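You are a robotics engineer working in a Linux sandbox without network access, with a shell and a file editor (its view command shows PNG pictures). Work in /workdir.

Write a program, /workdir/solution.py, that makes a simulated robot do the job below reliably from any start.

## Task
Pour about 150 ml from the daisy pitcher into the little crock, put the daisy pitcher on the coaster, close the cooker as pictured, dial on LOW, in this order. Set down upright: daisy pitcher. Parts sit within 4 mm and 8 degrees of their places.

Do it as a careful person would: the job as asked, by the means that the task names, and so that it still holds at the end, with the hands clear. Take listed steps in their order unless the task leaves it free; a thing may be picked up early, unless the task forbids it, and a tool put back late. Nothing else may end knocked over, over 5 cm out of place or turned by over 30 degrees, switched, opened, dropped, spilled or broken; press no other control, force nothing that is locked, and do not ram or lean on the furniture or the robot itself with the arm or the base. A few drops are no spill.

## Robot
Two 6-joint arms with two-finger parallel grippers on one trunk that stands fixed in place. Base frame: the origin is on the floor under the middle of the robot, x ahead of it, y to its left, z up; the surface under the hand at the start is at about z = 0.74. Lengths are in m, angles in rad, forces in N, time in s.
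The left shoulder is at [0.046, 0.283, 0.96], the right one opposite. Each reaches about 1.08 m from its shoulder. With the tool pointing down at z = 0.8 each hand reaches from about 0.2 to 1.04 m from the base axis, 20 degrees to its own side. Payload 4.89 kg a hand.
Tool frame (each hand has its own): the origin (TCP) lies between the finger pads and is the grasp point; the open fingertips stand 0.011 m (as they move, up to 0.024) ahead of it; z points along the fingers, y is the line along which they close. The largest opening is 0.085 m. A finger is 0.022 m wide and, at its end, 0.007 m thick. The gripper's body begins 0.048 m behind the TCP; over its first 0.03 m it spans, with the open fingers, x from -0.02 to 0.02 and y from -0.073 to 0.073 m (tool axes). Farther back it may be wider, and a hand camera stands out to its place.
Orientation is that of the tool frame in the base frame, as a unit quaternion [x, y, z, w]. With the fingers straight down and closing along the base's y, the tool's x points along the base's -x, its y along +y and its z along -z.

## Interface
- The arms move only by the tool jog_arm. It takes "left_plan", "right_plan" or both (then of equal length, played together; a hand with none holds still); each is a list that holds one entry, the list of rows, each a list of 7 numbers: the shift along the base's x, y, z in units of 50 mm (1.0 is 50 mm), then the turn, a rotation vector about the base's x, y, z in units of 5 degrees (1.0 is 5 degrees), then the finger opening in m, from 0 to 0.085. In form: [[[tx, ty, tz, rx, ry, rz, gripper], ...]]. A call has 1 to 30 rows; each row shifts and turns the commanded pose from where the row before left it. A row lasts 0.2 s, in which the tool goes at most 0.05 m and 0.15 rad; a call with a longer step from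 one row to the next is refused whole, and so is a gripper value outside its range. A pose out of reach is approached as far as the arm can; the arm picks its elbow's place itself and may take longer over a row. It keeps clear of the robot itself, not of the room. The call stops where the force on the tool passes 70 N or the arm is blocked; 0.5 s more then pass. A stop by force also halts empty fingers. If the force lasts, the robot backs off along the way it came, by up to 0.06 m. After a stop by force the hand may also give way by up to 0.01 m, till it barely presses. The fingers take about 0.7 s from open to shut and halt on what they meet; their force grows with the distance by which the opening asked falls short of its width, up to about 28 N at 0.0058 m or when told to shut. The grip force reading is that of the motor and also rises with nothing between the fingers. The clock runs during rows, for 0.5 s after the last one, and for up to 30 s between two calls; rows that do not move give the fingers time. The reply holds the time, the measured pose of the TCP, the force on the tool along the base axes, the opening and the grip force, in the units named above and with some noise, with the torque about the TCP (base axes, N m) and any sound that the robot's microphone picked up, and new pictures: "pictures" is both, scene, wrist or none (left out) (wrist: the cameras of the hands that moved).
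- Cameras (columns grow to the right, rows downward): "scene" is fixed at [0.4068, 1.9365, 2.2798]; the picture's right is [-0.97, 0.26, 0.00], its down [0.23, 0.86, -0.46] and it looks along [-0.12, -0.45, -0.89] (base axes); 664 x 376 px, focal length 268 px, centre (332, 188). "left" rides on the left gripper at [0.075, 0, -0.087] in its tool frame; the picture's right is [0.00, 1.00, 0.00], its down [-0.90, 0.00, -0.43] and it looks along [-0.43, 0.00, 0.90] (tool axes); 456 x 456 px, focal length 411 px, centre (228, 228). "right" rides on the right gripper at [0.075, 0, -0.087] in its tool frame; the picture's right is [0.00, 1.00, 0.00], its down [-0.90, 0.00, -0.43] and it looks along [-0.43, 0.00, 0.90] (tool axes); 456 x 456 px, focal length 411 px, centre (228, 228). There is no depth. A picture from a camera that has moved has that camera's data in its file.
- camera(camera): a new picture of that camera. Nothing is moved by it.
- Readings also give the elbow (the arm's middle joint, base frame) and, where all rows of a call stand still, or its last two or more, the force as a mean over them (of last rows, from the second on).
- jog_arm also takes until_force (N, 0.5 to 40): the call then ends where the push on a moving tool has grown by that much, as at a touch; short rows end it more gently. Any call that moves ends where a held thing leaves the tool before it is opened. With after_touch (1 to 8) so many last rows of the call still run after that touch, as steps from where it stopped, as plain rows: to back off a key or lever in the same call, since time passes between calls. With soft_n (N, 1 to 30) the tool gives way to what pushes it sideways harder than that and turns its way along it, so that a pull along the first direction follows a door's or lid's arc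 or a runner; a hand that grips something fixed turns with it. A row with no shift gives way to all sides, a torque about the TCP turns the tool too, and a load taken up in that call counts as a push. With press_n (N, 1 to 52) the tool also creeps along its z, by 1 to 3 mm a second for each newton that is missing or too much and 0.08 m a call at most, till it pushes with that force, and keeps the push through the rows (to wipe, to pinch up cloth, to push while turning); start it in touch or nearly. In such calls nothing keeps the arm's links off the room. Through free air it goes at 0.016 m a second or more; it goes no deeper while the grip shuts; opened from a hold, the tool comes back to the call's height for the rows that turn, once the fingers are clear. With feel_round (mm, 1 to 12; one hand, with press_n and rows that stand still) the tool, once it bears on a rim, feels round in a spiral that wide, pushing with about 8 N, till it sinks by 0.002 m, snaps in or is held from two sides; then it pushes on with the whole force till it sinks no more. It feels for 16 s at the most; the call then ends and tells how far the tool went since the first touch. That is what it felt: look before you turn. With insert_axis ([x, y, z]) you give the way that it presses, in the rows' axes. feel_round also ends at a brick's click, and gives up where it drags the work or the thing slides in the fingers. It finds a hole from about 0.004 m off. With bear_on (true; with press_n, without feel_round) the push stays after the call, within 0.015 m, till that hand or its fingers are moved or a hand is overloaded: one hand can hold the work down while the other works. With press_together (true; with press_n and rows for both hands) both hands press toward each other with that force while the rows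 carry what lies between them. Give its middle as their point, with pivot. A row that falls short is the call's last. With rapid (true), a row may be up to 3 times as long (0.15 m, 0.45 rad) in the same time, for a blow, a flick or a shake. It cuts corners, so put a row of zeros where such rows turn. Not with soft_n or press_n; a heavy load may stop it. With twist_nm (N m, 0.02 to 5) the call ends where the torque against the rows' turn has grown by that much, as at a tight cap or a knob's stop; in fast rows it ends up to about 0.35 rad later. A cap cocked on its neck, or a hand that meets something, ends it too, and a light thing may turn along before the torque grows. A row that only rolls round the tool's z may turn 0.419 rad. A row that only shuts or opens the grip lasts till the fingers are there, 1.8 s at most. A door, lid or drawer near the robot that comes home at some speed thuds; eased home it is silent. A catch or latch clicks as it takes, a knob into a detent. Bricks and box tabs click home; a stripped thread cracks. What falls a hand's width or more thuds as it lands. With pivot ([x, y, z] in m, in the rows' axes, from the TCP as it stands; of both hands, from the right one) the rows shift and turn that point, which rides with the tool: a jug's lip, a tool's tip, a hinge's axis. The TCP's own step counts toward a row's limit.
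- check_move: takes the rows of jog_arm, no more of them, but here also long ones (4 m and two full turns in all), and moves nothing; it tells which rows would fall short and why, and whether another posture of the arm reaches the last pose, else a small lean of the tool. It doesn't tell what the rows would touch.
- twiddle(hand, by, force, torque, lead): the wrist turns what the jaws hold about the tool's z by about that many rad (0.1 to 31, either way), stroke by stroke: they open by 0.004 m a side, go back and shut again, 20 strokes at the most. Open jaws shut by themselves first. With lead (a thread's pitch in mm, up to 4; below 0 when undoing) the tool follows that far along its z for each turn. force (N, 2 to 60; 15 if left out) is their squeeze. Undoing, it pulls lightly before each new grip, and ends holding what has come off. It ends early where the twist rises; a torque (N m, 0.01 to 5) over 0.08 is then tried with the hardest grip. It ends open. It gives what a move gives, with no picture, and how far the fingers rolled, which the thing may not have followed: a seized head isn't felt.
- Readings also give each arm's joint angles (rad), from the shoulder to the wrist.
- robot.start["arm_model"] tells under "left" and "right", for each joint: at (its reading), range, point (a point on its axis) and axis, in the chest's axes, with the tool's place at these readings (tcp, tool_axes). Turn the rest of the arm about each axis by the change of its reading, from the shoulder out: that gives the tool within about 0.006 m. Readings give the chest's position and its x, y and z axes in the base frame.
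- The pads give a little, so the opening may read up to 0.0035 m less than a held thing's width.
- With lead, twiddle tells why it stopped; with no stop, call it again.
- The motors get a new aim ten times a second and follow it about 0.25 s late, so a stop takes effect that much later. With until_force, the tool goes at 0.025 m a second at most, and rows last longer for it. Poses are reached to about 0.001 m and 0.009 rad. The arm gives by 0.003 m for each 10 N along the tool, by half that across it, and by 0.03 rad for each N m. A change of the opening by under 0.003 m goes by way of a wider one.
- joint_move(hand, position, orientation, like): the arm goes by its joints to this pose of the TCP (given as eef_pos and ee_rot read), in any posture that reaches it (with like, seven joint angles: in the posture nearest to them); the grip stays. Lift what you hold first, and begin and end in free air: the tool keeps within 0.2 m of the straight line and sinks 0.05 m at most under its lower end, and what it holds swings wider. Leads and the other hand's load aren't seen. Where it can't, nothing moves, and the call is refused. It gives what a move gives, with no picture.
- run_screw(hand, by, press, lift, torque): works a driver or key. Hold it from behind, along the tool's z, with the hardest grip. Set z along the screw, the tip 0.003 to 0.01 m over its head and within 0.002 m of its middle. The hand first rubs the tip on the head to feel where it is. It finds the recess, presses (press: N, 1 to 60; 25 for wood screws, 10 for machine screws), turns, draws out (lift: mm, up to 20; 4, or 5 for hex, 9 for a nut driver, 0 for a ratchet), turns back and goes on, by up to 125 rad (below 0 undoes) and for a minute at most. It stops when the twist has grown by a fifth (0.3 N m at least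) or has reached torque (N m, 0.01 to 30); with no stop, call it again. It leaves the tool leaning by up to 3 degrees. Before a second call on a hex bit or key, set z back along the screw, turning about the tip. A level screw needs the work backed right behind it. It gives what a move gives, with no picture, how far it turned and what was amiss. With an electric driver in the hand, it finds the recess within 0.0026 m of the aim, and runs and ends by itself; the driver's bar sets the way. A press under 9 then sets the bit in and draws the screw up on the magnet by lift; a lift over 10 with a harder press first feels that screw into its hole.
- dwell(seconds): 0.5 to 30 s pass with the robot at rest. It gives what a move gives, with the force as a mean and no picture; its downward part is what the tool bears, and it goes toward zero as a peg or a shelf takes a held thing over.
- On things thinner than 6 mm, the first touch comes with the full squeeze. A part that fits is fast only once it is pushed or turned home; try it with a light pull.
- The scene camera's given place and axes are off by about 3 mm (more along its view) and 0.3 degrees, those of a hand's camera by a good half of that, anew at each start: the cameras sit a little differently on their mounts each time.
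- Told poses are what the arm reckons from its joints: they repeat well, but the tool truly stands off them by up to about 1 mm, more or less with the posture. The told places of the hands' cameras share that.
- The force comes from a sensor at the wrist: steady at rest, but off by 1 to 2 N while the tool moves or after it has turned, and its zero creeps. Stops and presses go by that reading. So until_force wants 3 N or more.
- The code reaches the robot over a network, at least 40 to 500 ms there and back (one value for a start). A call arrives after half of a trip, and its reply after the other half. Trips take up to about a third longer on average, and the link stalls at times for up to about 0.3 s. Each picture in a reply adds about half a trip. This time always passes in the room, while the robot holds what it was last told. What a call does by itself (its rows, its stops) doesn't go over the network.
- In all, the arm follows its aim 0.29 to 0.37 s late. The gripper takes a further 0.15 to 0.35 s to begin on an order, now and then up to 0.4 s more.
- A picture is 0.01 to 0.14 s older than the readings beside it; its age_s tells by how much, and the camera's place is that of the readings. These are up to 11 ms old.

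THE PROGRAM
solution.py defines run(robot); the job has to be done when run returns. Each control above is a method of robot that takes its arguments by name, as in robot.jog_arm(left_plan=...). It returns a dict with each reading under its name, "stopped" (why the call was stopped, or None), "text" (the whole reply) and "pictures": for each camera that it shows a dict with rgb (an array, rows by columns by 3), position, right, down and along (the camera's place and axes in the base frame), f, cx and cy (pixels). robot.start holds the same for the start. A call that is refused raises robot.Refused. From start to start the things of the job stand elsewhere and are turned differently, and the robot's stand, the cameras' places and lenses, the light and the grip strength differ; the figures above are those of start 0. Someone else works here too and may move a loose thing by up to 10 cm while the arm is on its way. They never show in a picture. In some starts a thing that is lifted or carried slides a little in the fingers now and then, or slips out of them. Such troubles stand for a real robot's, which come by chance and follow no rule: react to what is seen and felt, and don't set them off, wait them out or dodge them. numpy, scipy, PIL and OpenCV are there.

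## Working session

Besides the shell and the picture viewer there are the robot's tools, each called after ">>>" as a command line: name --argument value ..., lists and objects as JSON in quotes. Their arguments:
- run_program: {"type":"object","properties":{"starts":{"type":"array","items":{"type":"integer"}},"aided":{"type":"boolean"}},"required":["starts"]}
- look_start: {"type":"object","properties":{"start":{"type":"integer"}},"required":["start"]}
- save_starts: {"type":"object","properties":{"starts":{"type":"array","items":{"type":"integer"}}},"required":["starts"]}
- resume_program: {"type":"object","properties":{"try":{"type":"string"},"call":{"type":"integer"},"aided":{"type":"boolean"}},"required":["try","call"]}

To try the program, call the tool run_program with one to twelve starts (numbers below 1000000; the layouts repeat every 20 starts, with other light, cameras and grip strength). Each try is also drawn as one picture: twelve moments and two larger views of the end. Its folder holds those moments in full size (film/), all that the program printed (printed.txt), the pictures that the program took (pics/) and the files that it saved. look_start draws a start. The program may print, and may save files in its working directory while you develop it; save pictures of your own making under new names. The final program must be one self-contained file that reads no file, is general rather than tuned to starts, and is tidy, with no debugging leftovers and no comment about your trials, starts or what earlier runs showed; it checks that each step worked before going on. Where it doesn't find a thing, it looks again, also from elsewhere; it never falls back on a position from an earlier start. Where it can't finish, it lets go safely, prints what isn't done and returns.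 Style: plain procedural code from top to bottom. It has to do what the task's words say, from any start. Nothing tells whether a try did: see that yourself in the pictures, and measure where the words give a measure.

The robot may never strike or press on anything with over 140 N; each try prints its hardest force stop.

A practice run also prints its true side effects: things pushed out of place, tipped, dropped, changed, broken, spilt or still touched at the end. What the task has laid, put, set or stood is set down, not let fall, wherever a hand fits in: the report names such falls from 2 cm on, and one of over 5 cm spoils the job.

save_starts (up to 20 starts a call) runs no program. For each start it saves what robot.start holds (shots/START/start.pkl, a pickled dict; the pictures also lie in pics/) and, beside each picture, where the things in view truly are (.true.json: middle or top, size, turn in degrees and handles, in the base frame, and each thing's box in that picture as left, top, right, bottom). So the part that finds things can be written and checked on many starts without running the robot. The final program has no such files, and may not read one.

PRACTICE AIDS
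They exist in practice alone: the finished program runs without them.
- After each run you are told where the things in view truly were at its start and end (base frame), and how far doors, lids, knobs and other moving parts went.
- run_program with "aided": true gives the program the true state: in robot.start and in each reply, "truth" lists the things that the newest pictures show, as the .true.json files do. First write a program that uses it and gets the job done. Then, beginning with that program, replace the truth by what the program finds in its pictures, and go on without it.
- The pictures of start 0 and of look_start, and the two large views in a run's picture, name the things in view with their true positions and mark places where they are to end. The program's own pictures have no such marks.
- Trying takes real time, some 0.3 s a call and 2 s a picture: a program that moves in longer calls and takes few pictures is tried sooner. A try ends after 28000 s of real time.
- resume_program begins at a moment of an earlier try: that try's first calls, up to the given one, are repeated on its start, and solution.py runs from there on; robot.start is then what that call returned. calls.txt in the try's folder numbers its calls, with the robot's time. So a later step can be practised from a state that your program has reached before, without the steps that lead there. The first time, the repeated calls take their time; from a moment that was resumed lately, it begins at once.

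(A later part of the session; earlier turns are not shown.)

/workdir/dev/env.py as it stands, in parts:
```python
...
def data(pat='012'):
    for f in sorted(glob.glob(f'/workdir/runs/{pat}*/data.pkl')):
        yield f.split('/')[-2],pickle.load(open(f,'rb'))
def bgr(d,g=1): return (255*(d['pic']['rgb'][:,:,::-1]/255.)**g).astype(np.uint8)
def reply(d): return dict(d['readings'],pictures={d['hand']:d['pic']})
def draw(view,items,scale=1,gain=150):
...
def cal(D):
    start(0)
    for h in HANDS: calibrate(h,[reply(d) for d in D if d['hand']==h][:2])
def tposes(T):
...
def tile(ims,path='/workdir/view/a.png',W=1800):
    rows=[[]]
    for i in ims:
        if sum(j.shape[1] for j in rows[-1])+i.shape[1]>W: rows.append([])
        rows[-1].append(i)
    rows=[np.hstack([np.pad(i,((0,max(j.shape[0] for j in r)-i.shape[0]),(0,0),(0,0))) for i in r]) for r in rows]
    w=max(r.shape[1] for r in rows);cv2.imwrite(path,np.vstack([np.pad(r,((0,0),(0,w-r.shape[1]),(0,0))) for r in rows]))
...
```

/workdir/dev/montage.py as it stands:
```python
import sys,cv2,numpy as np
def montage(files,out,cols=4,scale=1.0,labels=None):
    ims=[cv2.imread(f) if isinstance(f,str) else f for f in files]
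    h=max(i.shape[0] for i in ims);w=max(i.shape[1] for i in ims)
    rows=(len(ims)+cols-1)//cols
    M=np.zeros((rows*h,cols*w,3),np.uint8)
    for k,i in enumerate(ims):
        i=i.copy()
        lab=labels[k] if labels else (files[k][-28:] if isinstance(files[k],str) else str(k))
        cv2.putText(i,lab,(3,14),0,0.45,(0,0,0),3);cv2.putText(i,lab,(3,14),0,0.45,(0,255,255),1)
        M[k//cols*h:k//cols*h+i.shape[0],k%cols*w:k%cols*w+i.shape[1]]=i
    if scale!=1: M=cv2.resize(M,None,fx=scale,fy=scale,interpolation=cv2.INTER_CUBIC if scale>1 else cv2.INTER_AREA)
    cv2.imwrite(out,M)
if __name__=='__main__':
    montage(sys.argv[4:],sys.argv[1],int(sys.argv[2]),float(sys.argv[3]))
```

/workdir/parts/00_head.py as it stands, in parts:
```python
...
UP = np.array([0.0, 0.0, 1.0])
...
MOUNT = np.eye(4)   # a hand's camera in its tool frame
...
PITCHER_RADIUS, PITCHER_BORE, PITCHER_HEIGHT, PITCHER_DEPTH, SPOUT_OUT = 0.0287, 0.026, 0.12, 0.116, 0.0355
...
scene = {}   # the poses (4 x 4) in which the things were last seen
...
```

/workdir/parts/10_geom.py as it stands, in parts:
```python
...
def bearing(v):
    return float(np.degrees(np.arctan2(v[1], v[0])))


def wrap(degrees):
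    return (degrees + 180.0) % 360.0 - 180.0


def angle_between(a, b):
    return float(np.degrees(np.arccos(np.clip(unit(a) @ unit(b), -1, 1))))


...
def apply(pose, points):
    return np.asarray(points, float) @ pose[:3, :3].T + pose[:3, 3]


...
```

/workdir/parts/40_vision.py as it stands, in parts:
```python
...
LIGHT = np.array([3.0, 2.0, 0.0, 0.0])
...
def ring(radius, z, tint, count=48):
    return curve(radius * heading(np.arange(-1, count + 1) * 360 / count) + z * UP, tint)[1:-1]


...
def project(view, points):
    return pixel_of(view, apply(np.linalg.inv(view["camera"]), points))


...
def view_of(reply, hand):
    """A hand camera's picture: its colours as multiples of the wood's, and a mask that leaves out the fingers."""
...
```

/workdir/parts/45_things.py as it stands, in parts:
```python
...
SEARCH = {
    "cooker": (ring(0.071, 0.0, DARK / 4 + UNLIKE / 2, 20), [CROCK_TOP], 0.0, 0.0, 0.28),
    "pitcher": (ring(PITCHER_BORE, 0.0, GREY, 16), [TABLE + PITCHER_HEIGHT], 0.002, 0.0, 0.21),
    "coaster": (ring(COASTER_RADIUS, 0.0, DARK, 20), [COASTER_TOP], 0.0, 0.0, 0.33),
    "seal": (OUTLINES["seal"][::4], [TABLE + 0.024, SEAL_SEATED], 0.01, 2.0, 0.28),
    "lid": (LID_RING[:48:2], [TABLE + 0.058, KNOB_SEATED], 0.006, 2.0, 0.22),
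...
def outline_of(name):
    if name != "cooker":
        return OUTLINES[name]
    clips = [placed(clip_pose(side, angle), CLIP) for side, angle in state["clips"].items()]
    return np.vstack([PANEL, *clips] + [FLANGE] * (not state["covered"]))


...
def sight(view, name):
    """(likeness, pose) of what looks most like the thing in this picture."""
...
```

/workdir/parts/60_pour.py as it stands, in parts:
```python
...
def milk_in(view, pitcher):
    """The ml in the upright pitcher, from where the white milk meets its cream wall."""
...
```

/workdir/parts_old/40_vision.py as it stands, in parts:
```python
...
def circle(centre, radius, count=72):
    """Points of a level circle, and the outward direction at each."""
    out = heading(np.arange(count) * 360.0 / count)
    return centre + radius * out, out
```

```bash
cd /workdir && cat parts/60_pour.py
```

```text
# ---------------------------------------------------------------- pouring

def held_at_tilt(tilt):
    """The ml that stay in the pitcher when it is tipped this far toward its spout."""
    x = np.linspace(-PITCHER_BORE, PITCHER_BORE, 400)
    depth = np.clip(PITCHER_DEPTH - (PITCHER_BORE - x) * np.tan(np.radians(tilt)), 0, None)
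    return 1e6 * np.sum(2 * np.sqrt(np.abs(PITCHER_BORE ** 2 - x ** 2)) * depth) * (x[1] - x[0])


def tilt_keeping(ml):
    ml = np.clip(ml, held_at_tilt(89.0) + 0.01, held_at_tilt(0.0) - 0.01)
    return brentq(lambda tilt: held_at_tilt(tilt) - ml, 0.0, 89.0)


def milk_in(view, pitcher):
    """The ml in the upright pitcher, from where the white milk meets its cream wall."""
    depths = np.arange(0.008, PITCHER_DEPTH, 0.0005)
    poses = np.array([standing(apply(pitcher, [0, 0, -depth])) for depth in depths])
    shore = ring(PITCHER_BORE, 0.0, LIGHT / 4 + GREY / 2, 72)
    values, seen = contrasts(view, shore, poses, 2.0)
    points = apply(np.linalg.inv(pitcher), poses[:, None, :3, 3] + shore[:, :3])
    camera = apply(np.linalg.inv(pitcher), eye(view))
    at_rim = points + (camera - points) * points[..., 2:] / (points[..., 2:] - camera[2])
    seen &= np.linalg.norm(at_rim, axis=-1) < PITCHER_BORE - 0.0018
    merit = (values * seen).sum(1) / np.maximum(seen.sum(1), 20)
    if merit.max() < 0.15:
        raise Trouble("the level in the pitcher can't be seen")
    return 1e6 * np.pi * PITCHER_BORE ** 2 * (PITCHER_DEPTH - depths[np.argmax(merit)])


def pouring_pose(toward, tilt):
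    """The pitcher tipped toward a bearing, its lip over the crock and its belly clear of the rim."""
    a = np.radians(max(tilt, 1.0))
    height = CROCK_TOP + 0.026 + min(PITCHER_HEIGHT * np.cos(a), 0.05 / np.tan(a))
    lip = at_height(scene["cooker"][:3, 3], height) - 0.012 * heading(toward)
    return turned(standing(lip - SPOUT_OUT * heading(toward), toward), heading(toward + 90), tilt, lip)


def carrying_pose(below, spout):
    return standing(at_height(below[:3, 3], CROCK_TOP + PITCHER_HEIGHT + 0.035), spout)


def upright_way(hand, in_hand, a, b, step=0.03, turn=0.12):
    """Tool poses that carry the upright pitcher from a to b, turning it the way the wrist allows."""
    short = wrap(facing(b) - facing(a))
    shift = b[:3, 3] - a[:3, 3]
    first = standing(a[:3, 3], facing(a)) @ np.linalg.inv(in_hand)
    for spin in (short, short - np.copysign(360, short)):
        count = int(1.5 * max(np.linalg.norm(shift) / step, np.radians(abs(spin)) / turn)) + 2
        parts = [t * t * (3 - 2 * t) for t in np.linspace(0, 1, count)]
        way = [shifted(turned(first, UP, t * spin, a[:3, 3]), t * shift) for t in parts]
        if np.abs(np.diff(solve_joints(hand, way)[0], axis=0)).max() < 1.3:
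            break
    return way


def carrying_strain(hand, in_hand, a, b):
    return strain(hand, upright_way(hand, in_hand, a, b, 0.1, 0.5), 2 * PITCHER_RADIUS,
                  carried("pitcher", in_hand), ("pitcher", "handle"))


def best_turn(start, cost):
    """(cost, bearing) of the bearing near `start` that costs least; the cost is inf if none works."""
    choice = cheapest([(abs(turn) / 150, start + turn) for turn in np.arange(-180.0, 180.0, 20.0)], cost)
    return (np.inf, start) if choice is None else (cost(*choice) + abs(choice[0] - start) / 150, choice[0])


def plan_pour(hand, in_hand, start):
    """The best (cost, bearing) for pouring with this grip, from the carrying pose `start`."""
    def cost(toward):
        tipping = [pouring_pose(toward, tilt) @ np.linalg.inv(in_hand) for tilt in (0, 25, 45, 60, 72, 86)]
        total = strain(hand, tipping, 2 * PITCHER_RADIUS, carried("pitcher", in_hand), ("pitcher", "handle"))
        if np.isfinite(total):
            total += carrying_strain(hand, in_hand, start, carrying_pose(scene["cooker"], toward))
        return total

    return best_turn(facing(start), cost)


def standing_strain(hand, in_hand, start, pose):
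    """How awkward it is to carry the pitcher from `start` to stand at `pose`, and to draw back from it."""
    down = pose @ np.linalg.inv(in_hand)
    total = strain(hand, [down, backed(down, 0.07)], WIDE_OPEN, skip=("pitcher", "handle"))
    if np.isfinite(total):
        over = carrying_pose(pose, facing(pose))
        total += carrying_strain(hand, in_hand, start, over) + carrying_strain(hand, in_hand, over, shifted(pose, 0.04 * UP))
    return total


def on_coaster(spout):
    return standing(scene["coaster"][:3, 3] + PITCHER_HEIGHT * UP, spout)


def plan_standing(hand, in_hand, start):
    return best_turn(facing(start), lambda spout: standing_strain(hand, in_hand, start, on_coaster(spout)))


def neck_grip(side, lean):
    """The tool round the pitcher's neck, its camera `side` degrees from the spout."""
    return tool_pose(-0.028 * UP, side, lean)


def neck_strain(hand, grip):
    tool = scene["pitcher"] @ grip
    way = [backed(tool, back) for back in (0.09, 0.06, 0.03, 0.0)] + [shifted(tool, 0.15 * UP)]
    return strain(hand, way, 0.08, skip=("pitcher",))


def plan_pouring_grip():
    """(hand, grip) that serves for pouring, seeing the level and setting down; None if there is none."""
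    def cost(hand, grip):
        total, in_hand = neck_strain(hand, grip), np.linalg.inv(grip)
        if np.isfinite(total):
            pouring, toward = plan_pour(hand, in_hand, carrying_pose(scene["pitcher"], facing(scene["pitcher"])))
            total += pouring
            if np.isfinite(total):
                total += plan_standing(hand, in_hand, carrying_pose(scene["cooker"], toward))[0]
        return total

    return cheapest([(abs(side) / 10 + abs(lean - 28) / 8, hand, neck_grip(side, lean))
                     for hand, side, lean in itertools.product(HANDS, (0.0, -12.0, 12.0, -24.0, 24.0), (20, 28, 36))], cost)


def bare_table(place):
    """Whether the wide views show nothing but the table's wood round this place."""
    points = np.vstack([place + radius * heading(np.arange(0.0, 360.0, 4.0)) for radius in (0.01, 0.025, 0.04, 0.055)])
    if any(solid_distance(place + np.outer([0.0, 0.05, 0.1], UP), solid).min() < 0.075 for name, solid in solids() if name != "table"):
        return False
    for view in state["overviews"]:
        colours = sample(view["colours"], project(view, points))
        if colours[:, 3].min() > 0.99 and colours[:, 0].min() > 0.5 and np.ptp(colours[:, :3], axis=1).max() < 0.4:
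            return True
    return False


def plan_shift():
    """(hand, grip, pose): how to stand the pitcher on a free spot where it can be gripped for pouring."""
    pitcher = scene["pitcher"]
    start = carrying_pose(pitcher, facing(pitcher))
    grips = [(hand, neck_grip(side, lean)) for hand, side, lean
             in itertools.product(HANDS, np.arange(0.0, 360.0, 15.0), range(-60, 61, 10))]
    grips = [(neck_strain(hand, grip) + abs(grip[0, 1]) - grip[2, 0], hand, grip) for hand, grip in grips]
    grips = sorted((option for option in grips if np.isfinite(option[0])), key=lambda option: option[0])[:12]
    options = []
    for dx, dy in itertools.product(np.arange(-0.4, 0.41, 0.04), repeat=2):
        place = at_height(pitcher[:3, 3] + (dx, dy, 0), TABLE)
        if np.hypot(dx, dy) < 0.01 or bare_table(place):
            for shoulder, turn in itertools.product(state["shoulder"].values(), (0.0, -40.0, 40.0, -80.0, 80.0)):
                cost = 8 * np.hypot(dx, dy) + 10 * abs(level_gap(place, shoulder) - 0.7) + abs(turn) / 60
                options.append((cost, standing(place + PITCHER_HEIGHT * UP, bearing(place - shoulder) + turn)))
    for _, pose in sorted(options, key=lambda option: option[0]):
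        choice = cheapest(grips, lambda hand, grip: standing_strain(hand, np.linalg.inv(grip), start, pose))
        if choice is not None:
            scene["pitcher"] = pose
            serves = plan_pouring_grip() is not None
            scene["pitcher"] = pitcher
            if serves:
                return *choice, pose
    raise Trouble("the pitcher can't be reached")


def lift_pitcher(hand, grip):
    take("pitcher", hand, grip, WIDE_OPEN, 2 * PITCHER_RADIUS, -0.09 * (scene["pitcher"] @ grip)[:3, 2])
    raise_pitcher(hand)


def raise_pitcher(hand):
    pitcher = held_pose(hand)
    go(hand, tool_for(hand, carrying_pose(pitcher, facing(pitcher))), 0.02)


def carry_pitcher(hand, below, spout):
    park(OTHER[hand])
    play(hand, upright_way(hand, state["held"][hand][1], held_pose(hand), carrying_pose(below, spout)))


def stand_pitcher(hand, pose):
    carry_pitcher(hand, pose, facing(pose))
    go(hand, tool_for(hand, shifted(pose, 0.03 * UP)), 0.025)
    check_hold(hand, [look(hand)], RIM)
    lower(hand, pose)
    release(hand, 0.08)


def tip_pitcher(hand, toward, final):
    """Tip the pitcher over the crock as far as `final` and back. Returns the ml that are left in it."""
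    def swing(tilts, rest=0):
        play(hand, [tool_for(hand, pouring_pose(toward, tilt)) for tilt in tilts], rest)

    brink = max(tilt_keeping(state["milk"]) - 15, 10.0)
    swing(np.linspace(0, brink, int(brink / 4) + 2)[1:])
    check_hold(hand, [look(hand)], RIM)
    flowing = np.linspace(brink, final, int((final - brink) / 2) + 2)[1:]
    swing(flowing, rest=14)
    swing(np.linspace(final, 0, 16)[1:], rest=6)
    view = look(hand)
    check_hold(hand, [view], RIM)
    return milk_in(view, held_pose(hand))


def pour():
    state["milk"] = milk_in(find("pitcher"), scene["pitcher"])
    keep = state.setdefault("milk at first", state["milk"]) - POUR_ML
    if state["milk"] < keep + 10:
        return
    choice = plan_pouring_grip()
    if choice is None:
        hand, grip, pose = plan_shift()
        lift_pitcher(hand, grip)
        stand_pitcher(hand, pose)
        find("pitcher")
        choice = plan_pouring_grip()
    if choice is None:
        raise Trouble("the pitcher can't be gripped for pouring")
    hand, grip = choice
    lift_pitcher(hand, grip)
    for watched in (False, True):
        cost, toward = plan_pour(hand, state["held"][hand][1], held_pose(hand))
        if np.isinf(cost):
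            raise Trouble("the crock can't be reached")
        carry_pitcher(hand, pouring_pose(toward, 0), toward)
        if not watched:
            watch(OTHER[hand], "cooker")
    check_hold(hand, [look(hand)], RIM)
    go(hand, tool_for(hand, pouring_pose(toward, 0)))
    tilt = tilt_keeping(keep + 2)
    for _ in range(4):
        state["milk"] = tip_pitcher(hand, toward, min(tilt, 92.0))
        if state["milk"] < max(keep, 0) + 10:
            raise_pitcher(hand)
            return
        tilt += tilt_keeping(keep) - tilt_keeping(state["milk"])
    raise Trouble("too little milk came out")


def put_pitcher_on_coaster():
    if not state["held"]:
        find("pitcher")
        if level_gap(scene["pitcher"][:3, 3], scene["coaster"][:3, 3]) < 0.015:
            return
        choice = plan_pouring_grip() or plan_shift()[:2]
        lift_pitcher(*choice)
    hand, = state["held"]
    for watched in (False, True):
        cost, spout = plan_standing(hand, state["held"][hand][1], held_pose(hand))
        if np.isinf(cost):
            raise Trouble("the coaster can't be reached")
        if not watched:
            carry_pitcher(hand, scene["coaster"], spout)
            watch(OTHER[hand], "coaster", 0.42)
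    stand_pitcher(hand, on_coaster(spout))
    if not confirm([look(hand)], "pitcher") or level_gap(scene["pitcher"][:3, 3], scene["coaster"][:3, 3]) > 0.015:
        raise Trouble("the pitcher doesn't stand on the coaster")
```

```bash
cd /workdir && cat parts/70_close.py parts/90_run.py; cat dev/vtest.py; cat dev/aid.py; cat dev/util.py
```

```text
# ---------------------------------------------------------------- closing the cooker

def seat(height, toward=0.0):
    return standing(at_height(scene["cooker"][:3, 3], height), toward)


def is_seated(name, height, within):
    pose = scene[name]
    return (level_gap(pose[:3, 3], scene["cooker"][:3, 3]) < within and abs(pose[2, 3] - height) < 0.005
            and angle_between(pose[:3, 2], UP) < 5)


def awkwardness(hand, pose):
    """A small cost for reaching far and for a wrist that is rolled far round."""
    return 3 * level_gap(pose[:3, 3], state["shoulder"][hand]) + 0.25 * abs(solve_joints(hand, pose)[0][0, 5])


def lay_on_crock(name, height, grips, opening, width, own):
    """Take the seal or the lid by one of the (cost, grip) options and lay it on the crock."""
    pose = scene[name]

    def cost(hand, grip, toward):
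        here, there = pose @ grip, seat(height + 0.01, toward) @ grip
        return (strain(hand, [here, shifted(here, 0.14 * UP)], opening, skip=own)
                + strain(hand, [there, shifted(there, 0.05 * UP)], opening, skip=own))

    choice = cheapest([(extra + awkwardness(hand, pose @ grip) + abs(turn) / 100, hand, grip, facing(pose) + turn)
                       for hand, (extra, grip), turn in itertools.product(HANDS, grips, (0, -40, 40, -80, 80))], cost)
    if choice is None:
        raise Trouble(f"the {name} can't be reached")
    hand, grip, toward = choice
    take(name, hand, grip, opening, width, 0.07 * UP)
    go(hand, tool_for(hand, standing(at_height(pose[:3, 3], height + 0.045), facing(pose))))
    travel(hand, tool_for(hand, seat(height + 0.045, toward)))
    aside = watch(OTHER[hand], "cooker")
    check_hold(hand, [look(hand), aside], OUTLINES[name])
    if level_gap(held_pose(hand)[:3, 3], scene["cooker"][:3, 3]) > 0.02:
        reach(hand, tool_for(hand, seat(height + 0.045, toward)), 0.0)
    lower(hand, seat(height, toward), above=0.014)
    state["covered"] = True
    release(hand)
    return hand


def fit_part(name, height, within, *how):
    """Lay a part on the crock, and again if need be, until a look from above shows it in its place."""
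    find(name)
    for _ in range(3):
        if not is_seated(name, height, within):
            confirm([find(name, [lay_on_crock(name, height, *how)])], "cooker")
    if not is_seated(name, height, within):
        raise Trouble(f"the {name} doesn't sit in its place")


def fit_seal():
    band = SEAL_OUTER - SEAL_INNER
    grips = [(0.0, tool_pose((SEAL_INNER + band / 2) * heading(around), around + side, 0.0, fingertip(band) - 0.0055))
             for around, side in itertools.product(np.arange(0.0, 360.0, 20.0), (-90, 90))]
    fit_part("seal", SEAL_SEATED, 0.0028, grips, 0.03, band, ("seal", "cooker", "table", "board"))


def fit_lid():
    grips = [(abs(lean) / 30, tool_pose(-0.009 * UP, side, lean, fingertip(2 * KNOB_RADIUS) - 0.009))
             for side, lean in itertools.product(np.arange(0.0, 360.0, 30.0), (0, -20, 20))]
    fit_part("lid", KNOB_SEATED, 0.0035, grips, 0.06, 2 * KNOB_RADIUS, ("lid", "knob"))


def inspect_cooker(hands=HANDS):
    """Look at the lidded cooker from above: note where it stands and how far its clips are open."""
    before = scene["lid"]
    view = find("lid", hands)
    scene["cooker"] = shifted(scene["cooker"], at_height(difference(before, scene["lid"])[0], 0))
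    scene["seal"] = seat(SEAL_SEATED)
    turn, _ = best_of([view], scene["cooker"], np.arange(-40.0, 40.0), lambda turn: placed(standing(np.zeros(3), turn), PANEL))
    scene["cooker"] = scene["cooker"] @ standing(np.zeros(3), turn)
    for side in state["clips"]:
        state["clips"][side], _ = best_of([view], scene["cooker"], np.arange(-3.0, CLIP_OPEN + 1),
                                          lambda angle: placed(clip_pose(side, angle), CLIP))
    if not confirm([view], "cooker"):
        raise Trouble("the cooker isn't under its lid")
    return view


def clip_strokes(side, lean, count, flip):
    """For each of `count` strokes, the tool poses that swing a gripped clip on toward shut."""
    strokes, marks = [], np.linspace(state["clips"][side], -3.0, count + 1)
    out = facing(scene["cooker"]) + side
    for first, last in zip(marks, marks[1:]):
        clip = scene["cooker"] @ clip_pose(side, first)
        grip = tool_pose(apply(clip, [0.001, 0, 0.045]), out + flip, -lean if flip else lean, fingertip(CLIP_WIDTH) - 0.008)
        swings = np.linspace(0, last - first, int((first - last) / 5) + 2)
        strokes.append([turned(grip, clip[:3, 1], swing, clip[:3, 3]) for swing in swings])
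    return strokes


def shut_clip(side):
    def cost(hand, *how):
        strokes = clip_strokes(side, *how)
        poses = [backed(strokes[0][0], 0.06), *itertools.chain(*strokes), backed(strokes[-1][-1], 0.05)]
        return strain(hand, poses, 0.04, skip=("clips", "lid", "seal"))

    options = [(abs(lean + (state["clips"][side] + 3) / count / 2) / 30 + count / 2 + flip / 180
                + 3 * level_gap(apply(scene["cooker"], 0.1 * heading(side)), state["shoulder"][hand]), hand, lean, count, flip)
               for hand, lean, count, flip in itertools.product(HANDS, range(-45, 21, 5), (1, 2, 3), (0, 180))
               if lean + (state["clips"][side] + 3) / count < 42]
    choice = cheapest(options, cost)
    if choice is None:
        raise Trouble("a clip can't be reached")
    hand, strokes = choice[0], clip_strokes(side, *choice[1:])
    reach(hand, backed(strokes[0][0], 0.06), 0.04)
    seen = support([look(hand)], np.vstack([placed(clip_pose(side, state["clips"][side]), CLIP)]), scene["cooker"])
    print("clip", seen)
    for stroke in strokes:
        go(hand, stroke[0])
        settle(hand, stroke[0], within=0.001)
        set_grip(hand, CLIP_WIDTH - 0.004)
        play(hand, stroke[1:])
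        set_grip(hand, 0.04)
    go(hand, backed(pose_of(hand), 0.05))


def shut_clips():
    for _ in range(5):
        inspect_cooker()
        side = max(state["clips"], key=state["clips"].get)
        if state["clips"][side] < 4:
            return
        shut_clip(side)
    raise Trouble("a clip won't shut")


def in_knob(toward):
    """The thermometer at home in the lid's knob."""
    return frame(at_height(scene["lid"][:3, 3], KNOB_SEATED + HEAD_THICKNESS / 2), heading(toward), -UP)


def plan_insertion(hand, grip):
    """The best (cost, bearing) for standing the thermometer in the knob with this grip."""
    def cost(toward):
        home = in_knob(toward) @ grip
        return strain(hand, [shifted(home, 0.14 * UP), home, backed(home, 0.05)], 0.055, skip=("knob", "thermometer"))

    return best_turn(bearing(state["shoulder"][hand] - scene["lid"][:3, 3]), cost)


def way_out():
    """Shifts that lift the lying thermometer clear, first away from the cooker if it lies close by."""
    points = apply(scene["thermometer"], np.linspace(0 * PROBE_TIP, PROBE_TIP, 8)) - scene["cooker"][:3, 3]
    nearest = min((at_height(point, 0) for point in points), key=np.linalg.norm)
    aside = max(0.0, 0.13 - np.linalg.norm(nearest)) * unit(nearest)
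    return [0.02 * UP, 0.025 * UP + aside, 0.15 * UP + aside]


def take_thermometer():
    first = find("thermometer")
    pose = scene["thermometer"]
    across = unit(np.cross(pose[:3, 0], eye(first) - pose[:3, 3]))
    second = look_at(HANDS, points_of("thermometer", pose) + 0.02 * UP, 0.24, 60.0, lambda way: 20 * max(0.0, 0.45 - abs(way @ across)))
    pose = refine([first, second], OUTLINES["thermometer"], pose, (0.002, 0.002, 0.005, 0, 4, 1.5), blur=8.0, rounds=24)
    scene["thermometer"] = pose

    def cost(hand, grip):
        tool = pose @ grip
        total = strain(hand, [backed(tool, 0.08), backed(tool, 0.03), tool] + [shifted(tool, shift) for shift in way_out()],
                       0.046, skip=("thermometer", "table", "board"))
        return total + plan_insertion(hand, grip)[0] if np.isfinite(total) else total

    options = []
    for hand, flip, lean in itertools.product(HANDS, (0, 180), range(-20, 46, 5)):
        tool = tool_pose(pose[:3, 3], facing(pose) + flip, -lean if flip else lean, fingertip(2 * HEAD_RADIUS) - 0.008)
        options.append((abs(lean - 30) / 30 + flip / 90 + 2 * level_gap(pose[:3, 3], state["shoulder"][hand]),
                        hand, np.linalg.inv(pose) @ tool))
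    choice = cheapest(options, cost)
    if choice is None:
        raise Trouble("the thermometer can't be reached")
    hand, grip = choice
    shifts = way_out()
    take("thermometer", hand, grip, 0.046, 2 * HEAD_RADIUS, -0.08 * (pose @ grip)[:3, 2])
    start = pose_of(hand)
    for shift in shifts:
        go(hand, shifted(start, shift))
    return hand, grip


def thermometer_is_home():
    """Whether a look from above shows the thermometer's face right on top of the knob."""
    view = look_at(HANDS, scene["lid"][:3, 3] + 0.03 * UP, 0.19)
    face = ring(HEAD_RADIUS, 0.0, LIGHT / 2 + UNLIKE)
    home = standing(at_height(scene["lid"][:3, 3], KNOB_SEATED + HEAD_THICKNESS))
    pose = refine([view], face, home, (0.002, 0.002, 0.004, 0, 0, 0))
    return support([view], face, pose) > SURE and np.abs(difference(home, pose)[0]).max() < 0.006


def fit_thermometer():
    hand, grip = take_thermometer()
    toward = plan_insertion(hand, grip)[1]
    length = PROBE_TIP[0] - HEAD_THICKNESS / 2
    travel(hand, tool_for(hand, shifted(in_knob(toward), (length + 0.025) * UP)))
    for _ in range(3):
        sideways = pose_of(hand)[:3, 1]
        aside = look_at([OTHER[hand]], scene["lid"][:3, 3] + 0.035 * UP, 0.26, 35.0, lambda way: 10 * (1 - abs(way @ sideways)))
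        if not confirm([aside], "lid"):
            raise Trouble("the lid is no longer where it was")
        check_hold(hand, [look(hand), aside], PROBE)
        short = lower(hand, in_knob(toward), PROBE_TIP, length + 0.012)
        if short < 0.005:
            state["let go at"] = 0.055
            release(hand, 0.05)
            break
        go(hand, shifted(pose_of(hand), (length + 0.025 - short) * UP))
    if state["held"] or not thermometer_is_home():
        raise Trouble("the thermometer isn't in the knob")


def dial_angle(view):
    """How far the dial's pointer is turned clockwise from OFF."""
    angle, merit = best_of([view], scene["cooker"], np.arange(-10.0, 190.0), lambda angle: placed(standing(DIAL, -angle), POINTER))
    if merit < LIKELY:
        raise Trouble("the dial's pointer can't be seen")
    return angle


def dial_push(angle, flip, gap=0.0):
    """The tool with a corner of its nearly shut fingers against the dial's bar, when that stands at `angle`."""
    corner = DIAL + 0.0125 * heading(-angle) + (0.005 + gap) * heading(90.0 - angle)
    return scene["cooker"] @ tool_pose(corner + (0.011, 0.011, -0.007), flip, 0.0, fingertip(0.008))


def look_at_dial(hand):
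    dial = apply(scene["cooker"], DIAL)
    view = look_at([hand], dial + 0.01 * UP, 0.22)
    pose = refine([view], PANEL, scene["cooker"], (0.003, 0.003, 0, 0, 0, 0.5), standing(dial), 6.0)
    if support([view], PANEL, pose) < SURE:
        inspect_cooker()
        raise Trouble("the dial is no longer where it was")
    scene["cooker"] = pose
    return dial_angle(view)


def turn_dial():
    """Push the dial's bar round with the fingertips, as there is no room to turn the hand beside the cooker."""
    def cost(hand, flip):
        poses = [shifted(dial_push(0.0, flip), 0.1 * UP), dial_push(0.0, flip), dial_push(DIAL_LOW, flip)]
        return strain(hand, poses, 0.008, skip=("dial", "panel"))

    choice = cheapest([(awkwardness(hand, dial_push(0.0, flip)) + flip / 90, hand, flip)
                       for hand, flip in itertools.product(HANDS, (0.0, 180.0))], cost)
    if choice is None:
        raise Trouble("the dial can't be reached")
    hand, flip = choice
    aim = DIAL_LOW
    angle = look_at_dial(hand)
    for _ in range(3):
        if angle > DIAL_LOW - 5:
            break
        reach(hand, shifted(dial_push(angle, flip, 0.005), 0.06 * UP), 0.008)
        go(hand, dial_push(angle, flip, 0.005), 0.005, until_force=6)
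        play(hand, [dial_push(between, flip) for between in np.linspace(angle, aim, 14)])
        go(hand, dial_push(aim, flip, 0.004))
        go(hand, shifted(pose_of(hand), 0.1 * UP))
        angle = look_at_dial(hand)
        aim += min(DIAL_LOW - angle, 10.0)
    if abs(angle - DIAL_LOW) > 7:
        raise Trouble(f"the dial stands at {angle:.0f} degrees")


# ---------------------------------------------------------------- the job

STEPS = [("find the things", survey),
         ("pour 150 ml into the crock", pour),
         ("put the pitcher on the coaster", put_pitcher_on_coaster),
         ("lay the seal on the crock", fit_seal),
         ("put the lid on", fit_lid),
         ("shut the clips", shut_clips),
         ("stand the thermometer in the lid", fit_thermometer),
         ("turn the dial to LOW", turn_dial)]


def begin(robot):
    start = robot.start
    chest = np.array(start["chest position"])
    state.update({"robot": robot, "readings": start, "held": {}, "lost": {}, "covered": False,
                  "clips": {90.0: CLIP_OPEN, -90.0: CLIP_OPEN},
                  "opening": {hand: WIDE_OPEN for hand in HANDS},
                  "shoulder": {hand: chest + start["arm_model"][hand]["point"][0] for hand in HANDS},
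                  "mount": {hand: MOUNT for hand in HANDS},
                  "finger pictures": {hand: [start] for hand in HANDS}})
    for hand in HANDS:
        calibrate(hand, [start])
    state["overviews"] = [view_of(start, hand) for hand in HANDS]


def put_back():
    """Set down what a hand holds where it was taken from."""
    for hand, (name, _) in list(state["held"].items()):
        home = state["taken from"]
        if name == "pitcher":
            raise_pitcher(hand)
            stand_pitcher(hand, home)
        else:
            go(hand, shifted(pose_of(hand), 0.03 * UP))
            reach(hand, tool_for(hand, shifted(home, 0.14 * UP)), 0.0)
            lower(hand, home, above=0.12)
            release(hand)


def succeeds(step, tries):
    """Do a step, beginning afresh with empty hands after any trouble."""
    for attempt in range(tries):
        try:
            if attempt:
                put_back()
            step()
            return True
        except (Trouble, state["robot"].Refused) as trouble:
            print(f"Trouble: {trouble}.")
    return False


def run(robot):
    begin(robot)
    left = list(STEPS)
    while left and succeeds(left[0][1], 5):
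        left.pop(0)
    succeeds(put_back, 2)
    for hand in sorted(HANDS, key=lambda hand: pose_of(hand)[2, 3]):
        succeeds(lambda: park(hand), 1)
    print("Not done: " + "; ".join(words for words, _ in left) + "." if left else "The job is done.")
exec(open('/workdir/dev/env.py').read())
names=sys.argv[2].split(',') if len(sys.argv)>2 else list(SEARCH)
ims=[]
for n,D in data(sys.argv[1]):
    cal(D)
    for d in D:
        name=d['label'].split('_')[0].replace('crock','cooker')
        if name not in names: continue
        T=tposes(d['truth'])[name];v=view_of(reply(d),d['hand']);t=time.time();F=sight(v,name);s,p=F[0]
        other=[round(a,2) for a,b in F if level_gap(b[:3,3],p[:3,3])>.02][:1]
        print(n[-2:],d['label'].ljust(15),'%.2f'%s,other,np.round((p-T)[:3,3]*1000,1),'yaw %.1f'%wrap(bearing(p[:3,0])-bearing(T[:3,0])) if name in('cooker','pitcher','thermometer') else '','tilt %.1f/%.1f'%(angle_between(p[:3,2],UP),angle_between(T[:3,2],UP)),'%.1fs'%(time.time()-t))
        ims.append(draw(v,[(OUTLINES[name],p)]))
tile(ims[:16],W=1830)
# ---- dev only
import time,pickle
TR={}
def logwrap(robot):
    class W:
        start=robot.start; Refused=robot.Refused
        def __getattr__(s,n):
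            f=getattr(robot,n)
            def g(**k):
                r=f(**k)
                for t in r.get('truth') or []: TR[t['name']]=t
                state['n']=state.get('n',0)+1
                if n=='jog_arm':
                    h='left' if 'left_plan' in k else 'right'
                    extra=[l for l in r['text'].split('\n') if not l.startswith(('left','right','chest','clock'))]
                    if VERB or r['stopped'] or extra: print(' #%d'%state['n'],r['clock'],h[0],len(k[h+'_plan'][0]),r[h+'_eef_pos'],'F',r[h+'_force'],'w',r[h+'_grip_width'],r[h+'_finger_force'],[e[:75] for e in extra] or '')
                return r
            return g
    for t in robot.start.get('truth') or []: TR[t['name']]=t
    np.set_printoptions(precision=4,suppress=True,linewidth=200)
    return W()
VERB=True
def from_truth(T):
    g=lambda n:np.array(T[n].get('centre',T[n].get('top')))
    scene['crock']=at_height(g('little crock'),CROCK_TOP);scene['front']=T['little crock']['yaw']-90
    y=T['daisy pitcher']['yaw'];scene['pitcher']=frame(g('daisy pitcher')+.06*UP+.017*heading(y),UP,heading(y))
    scene['coaster']=at_height(g('coaster'),COASTER_TOP)
    scene['lid']=g('little cooker lid')+.025*UP;scene['seal']=g('lid seal')+.004*UP
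    t=T['dial thermometer'];a=heading(t['yaw']-90)*np.sin(np.radians(t['tilt']))+UP*np.cos(np.radians(t['tilt']))
    scene['thermometer']=(g('dial thermometer')+a*.0515,g('dial thermometer')-a*.0585)
    if 'slow cooker leaflet' in T: c=g('slow cooker leaflet');f=T['slow cooker leaflet']['yaw']-90
    else: f=scene['front'];c=at_height(scene['crock'],.873)-.35*heading(f)+.1*heading(f+90)
    scene['leaflet']=frame(c+.025*heading(f),heading(f)*.883+UP*.47,heading(f+90))
def setup(robot):
    state.update(mount={h:MOUNT for h in HANDS},robot=robot,readings=robot.start,load={h:() for h in HANDS},opening={h:WIDE_OPEN for h in HANDS},
      shoulder={'left':np.array([.06,.42,.96]),'right':np.array([.06,-.42,.96])})
def snap(h): return state['robot'].camera(camera=h)['pictures'][h]
MOUNT=np.eye(4);MOUNT[:3,:3]=Rotation.from_matrix(np.array([[0,1,0],[-0.9026,0,-0.4305],[-0.4305,0,0.9026]]).T).as_matrix();MOUNT[:3,3]=[.075,0,-.087]
def dview(h,target,az,el,dist):
    opts=[]
    for da in range(-180,180,20):
      for de in (0,-10,10,-20):
        for roll in range(0,360,30):
            n=heading(az+da)*np.cos(np.radians(el+de))+UP*np.sin(np.radians(el+de))
            c=turned(frame(target+dist*n,-n,heading(az+da+90.)),n,roll,target)
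            opts.append((abs(da)/90+abs(de)/20+abs(wrap(roll-180))/300,c@np.linalg.inv(MOUNT)))
    ch=cheapest(opts,lambda p:strain(h,[p],WIDE_OPEN,other=True))
    travel(h,ch[0]);return snap(h)
import json,cv2,numpy as np,glob,pickle
def load(f):
    d=json.load(open(f[:-4]+'.json')); d['rgb']=cv2.imread(f)[:,:,::-1].copy(); return d
def proj(p,X):
    d=np.asarray(X)-np.array(p['position']); z=d@np.array(p['along'])
    return np.stack([p['cx']+p['f']*(d@np.array(p['right']))/z-.5,p['cy']+p['f']*(d@np.array(p['down']))/z-.5],-1)
def hd(a): return np.array([np.cos(np.radians(a)),np.sin(np.radians(a)),0.])
UP=np.array([0,0,1.])
def rect(p,o,u,v,ur,vr,res=0.15,grid=10,gamma=1):
    a=np.arange(ur[0],ur[1],res);b=np.arange(vr[1],vr[0],-res)
    X=np.array(o)+(a[None,:,None]*np.array(u)+b[:,None,None]*np.array(v))/1000
    m=proj(p,X).astype(np.float32)
    im=cv2.remap(p['rgb'][:,:,::-1],m[...,0],m[...,1],cv2.INTER_CUBIC)
    im=(255*(im/255.)**gamma).astype(np.uint8)
    ov=im.copy()
    for x in range(int(np.ceil(ur[0]/grid))*grid,int(ur[1]),grid):
        c=int(round((x-ur[0])/res));cv2.line(ov,(c,0),(c,9999),(255,255,0),1)
    for y in range(int(np.ceil(vr[0]/grid))*grid,int(vr[1]),grid):
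        c=int(round((vr[1]-y)/res));cv2.line(ov,(0,c),(9999,c),(255,255,0),1)
    im=cv2.addWeighted(im,.65,ov,.35,0)
    for x in range(int(np.ceil(ur[0]/grid))*grid,int(ur[1]),grid):
        cv2.putText(im,str(x),(int((x-ur[0])/res)+1,10),0,.35,(0,255,0),1)
    for y in range(int(np.ceil(vr[0]/grid))*grid,int(vr[1]),grid):
        cv2.putText(im,str(y),(0,int((vr[1]-y)/res)-1),0,.35,(0,255,0),1)
    return im
def truth(s):
    T={}
    for c in('scene','left','right'):
        for t in json.load(open(f'/workdir/shots/{s}/pics/000_{c}.true.json'))['things']: T[t['name']]=t
    return T
```

```bash
cd /workdir && cat > dev/vtest.py <<'E'
exec(open('/workdir/dev/env.py').read())
print(MOUNT)
names=sys.argv[2].split(',') if len(sys.argv)>2 else list(SEARCH)
ims=[]
for n,D in data(sys.argv[1]):
    cal(D)
    for d in D:
        name=d['label'].split('_')[0].replace('crock','cooker')
        if name not in names: continue
        TT=tposes(d['truth']);T=TT[name];scene.clear()
        if name=='thermometer': scene.update({k:v for k,v in TT.items() if k!=name})
        v=view_of(reply(d),d['hand']);t=time.time();s,p=sight(v,name)
        print(n[-2:],d['label'].ljust(15),'%.2f'%s,np.round((p-T)[:3,3]*1000,1),'yaw %.1f'%wrap(bearing(p[:3,0])-bearing(T[:3,0])) if name in('cooker','pitcher','thermometer') else '','tilt %.1f/%.1f'%(angle_between(p[:3,2],UP),angle_between(T[:3,2],UP)),'%.1fs'%(time.time()-t),end=' ')
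        if name=='pitcher':
            try: print('milk %.0f'%milk_in(v,p),end='')
            except Trouble as e: print(e,end='')
        print()
        ims.append(draw(v,[(outline_of(name),p)]))
tile(ims[:16],W=1830)
E
python3 dev/vtest.py 012
```

```text
[[ 0.     -0.9026 -0.4305  0.075 ]
 [ 1.      0.      0.      0.    ]
 [ 0.     -0.4305  0.9026 -0.087 ]
 [ 0.      0.      0.      1.    ]]
20 crock           0.73 [-1.2  0.1  0. ] yaw -0.1 tilt 0.0/0.0 1.0s 
20 coaster         0.90 [-0.7 -0.2  0. ]  tilt 0.0/0.0 0.4s 
20 pitcher         0.95 [-0.2 -0.3 -0.8] yaw -0.1 tilt 0.0/0.0 0.7s milk 148
20 pitcher_off     0.89 [-0.2 -0.4 -1.2] yaw -0.6 tilt 0.0/0.0 0.7s milk 137
20 crock           0.71 [-0.2  2.3  0. ] yaw -0.1 tilt 0.0/0.0 1.0s 
20 seal            0.92 [ 0.4  1.  -0.3]  tilt 0.0/0.0 1.5s 
20 lid             0.89 [-0.4  1.4  0.4]  tilt 0.3/0.0 1.5s 
20 thermometer     0.69 [1.2 0.9 2.2] yaw 0.8 tilt 8.0/3.0 1.2s 
21 crock           0.71 [-0.4  0.3  0. ] yaw -0.1 tilt 0.0/0.0 0.9s 
21 coaster         0.90 [0.1 0.1 0. ]  tilt 0.0/0.0 0.4s 
21 pitcher         0.95 [ 0.5  0.4 -1.5] yaw 0.2 tilt 0.0/0.0 0.6s milk 145
21 pitcher_off     0.93 [ 0.4  0.4 -1.3] yaw -0.1 tilt 0.0/0.0 0.7s milk 184
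21 crock           0.71 [ 0.1 -1.9  0. ] yaw -0.2 tilt 0.0/0.0 1.0s 
21 seal            0.92 [ 0.6 -1.7 -0.5]  tilt 0.3/0.0 1.4s 
21 lid             0.96 [-0.2 -0.8  0.5]  tilt 0.1/0.0 1.5s 
21 thermometer     0.77 [ 1.2 -1.2 -7.8] yaw -1.1 tilt 8.0/14.0 1.2s 
21 thermometer_off 0.76 [ 1.5 -1.6 -7.8] yaw -1.1 tilt 8.0/14.0 1.3s 
22 crock           0.69 [0.3 1.3 0. ] yaw 0.2 tilt 0.0/0.0 0.9s 
22 coaster         0.83 [-0.5  0.8  0. ]  tilt 0.0/0.0 0.4s 
22 pitcher         0.95 [-0.3 -0.2 -0.4] yaw 0.3 tilt 0.0/0.0 0.7s milk 149
22 pitcher_off     0.92 [-0.4 -0.1 -0.8] yaw 0.2 tilt 0.0/0.0 0.7s milk 165
22 crock           0.68 [ 0.2 -0.   0. ] yaw -0.0 tilt 0.0/0.0 0.9s 
22 seal            0.92 [-0.3 -0.2 -0.8]  tilt 0.1/0.0 1.4s 
22 lid             0.98 [ 0.2 -0.2  0.2]  tilt 0.1/0.0 1.4s 
22 thermometer     0.86 [2.4 0.7 2.5] yaw -2.1 tilt 8.0/7.0 1.2s 
26 crock           0.67 [ 0.6 -0.5  0. ] yaw -0.0 tilt 0.0/0.0 1.0s 
26 coaster         0.89 [ 0.8 -0.3  0. ]  tilt 0.0/0.0 0.4s 
26 pitcher         0.96 [ 0.6 -0.4 -0.1] yaw 0.1 tilt 0.0/0.0 0.7s milk 141
26 pitcher_off     0.85 [ 0.4 -0.1  0. ] yaw -0.7 tilt 0.0/0.0 0.7s milk 162
26 crock           0.70 [ 0.8 -0.3  0. ] yaw -0.3 tilt 0.0/0.0 0.9s 
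26 seal            0.91 [ 0.1 -0.3 -0.4]  tilt 0.4/0.0 1.4s 
26 lid             0.90 [ 0.1 -0.2  0.5]  tilt 0.1/0.0 1.6s 
26 thermometer     0.71 [ 0.6 -0.  -8.3] yaw 0.8 tilt 8.0/9.0 1.3s 
32 crock           0.71 [ 0.3 -1.1  0. ] yaw -0.1 tilt 0.0/0.0 1.0s 
32 coaster         0.89 [-0.1 -0.4  0. ]  tilt 0.0/0.0 0.5s 
32 pitcher         0.96 [-1.3 -0.4 -1. ] yaw 0.4 tilt 0.0/0.0 0.7s milk 147
32 pitcher_off     0.95 [-0.9 -0.4 -1.4] yaw 0.3 tilt 0.0/0.0 0.7s milk 181
32 crock           0.70 [ 0.6 -0.3  0. ] yaw -0.3 tilt 0.0/0.0 1.0s 
32 seal            0.91 [-0.1 -0.8 -0.7]  tilt 0.0/0.0 1.5s 
32 lid             0.93 [ 0.5 -0.2  0.2]  tilt 0.2/0.0 1.5s 
32 thermometer     0.83 [-0.2 -0.8  2.6] yaw -0.0 tilt 8.0/8.0 1.3s 
37 crock           0.70 [-0.1 -0.1  0. ] yaw 0.3 tilt 0.0/0.0 0.9s 
37 coaster         0.86 [-0.4  0.1  0. ]  tilt 0.0/0.0 0.4s 
37 pitcher         0.95 [ 0.2  0.5 -1.3] yaw 0.2 tilt 0.0/0.0 0.7s milk 145
37 pitcher_off     0.94 [ 0.5  0.5 -1.3] yaw 0.2 tilt 0.0/0.0 0.7s milk 166
37 crock           0.71 [ 0.5 -0.7  0. ] yaw -0.3 tilt 0.0/0.0 0.9s 
37 seal            0.91 [ 0.5 -0.2  0.1]  tilt 0.1/0.0 1.5s 
37 lid             0.96 [0.4 0.1 0.8]  tilt 0.2/0.0 1.5s 
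37 thermometer     0.46 [  42.6 -109.5    2.6] yaw 6.3 tilt 8.0/8.0 1.2s 
37 thermometer_off 0.60 [-5.6 26.6  2.6] yaw 29.4 tilt 8.0/8.0 1.2s 
```

```bash
cd /workdir && cat > dev/milk.py <<'E'
exec(open('/workdir/dev/env.py').read())
ims=[]
for n,D in data(sys.argv[1]):
    cal(D)
    for d in D:
        if not d['label'].startswith('pitcher'): continue
        v=view_of(reply(d),d['hand']);s,p=sight(v,'pitcher')
        c=project(v,p[:3,3]).astype(int);im=np.pad(bgr(d),((100,100),(100,100),(0,0)))[c[1]+25:c[1]+175,c[0]+25:c[0]+175]
        im=cv2.resize(im,None,fx=3,fy=3,interpolation=cv2.INTER_CUBIC)
        ml=milk_in(v,p);dep=PITCHER_DEPTH-ml/1e6/np.pi/PITCHER_BORE**2
        for q in project(v,apply(p,ring(PITCHER_BORE,-dep,LIGHT,24)[:,:3])): cv2.circle(im,tuple(int(x) for x in (q-c+75.5)*3),1,(0,0,255),-1)
        cv2.putText(im,'%s %.0f'%(n[-2:],ml),(5,20),0,.6,(255,0,0),2)
        ims.append(im)
tile(ims,W=1830)
E
python3 dev/milk.py 012
```

```text
(no output)
```

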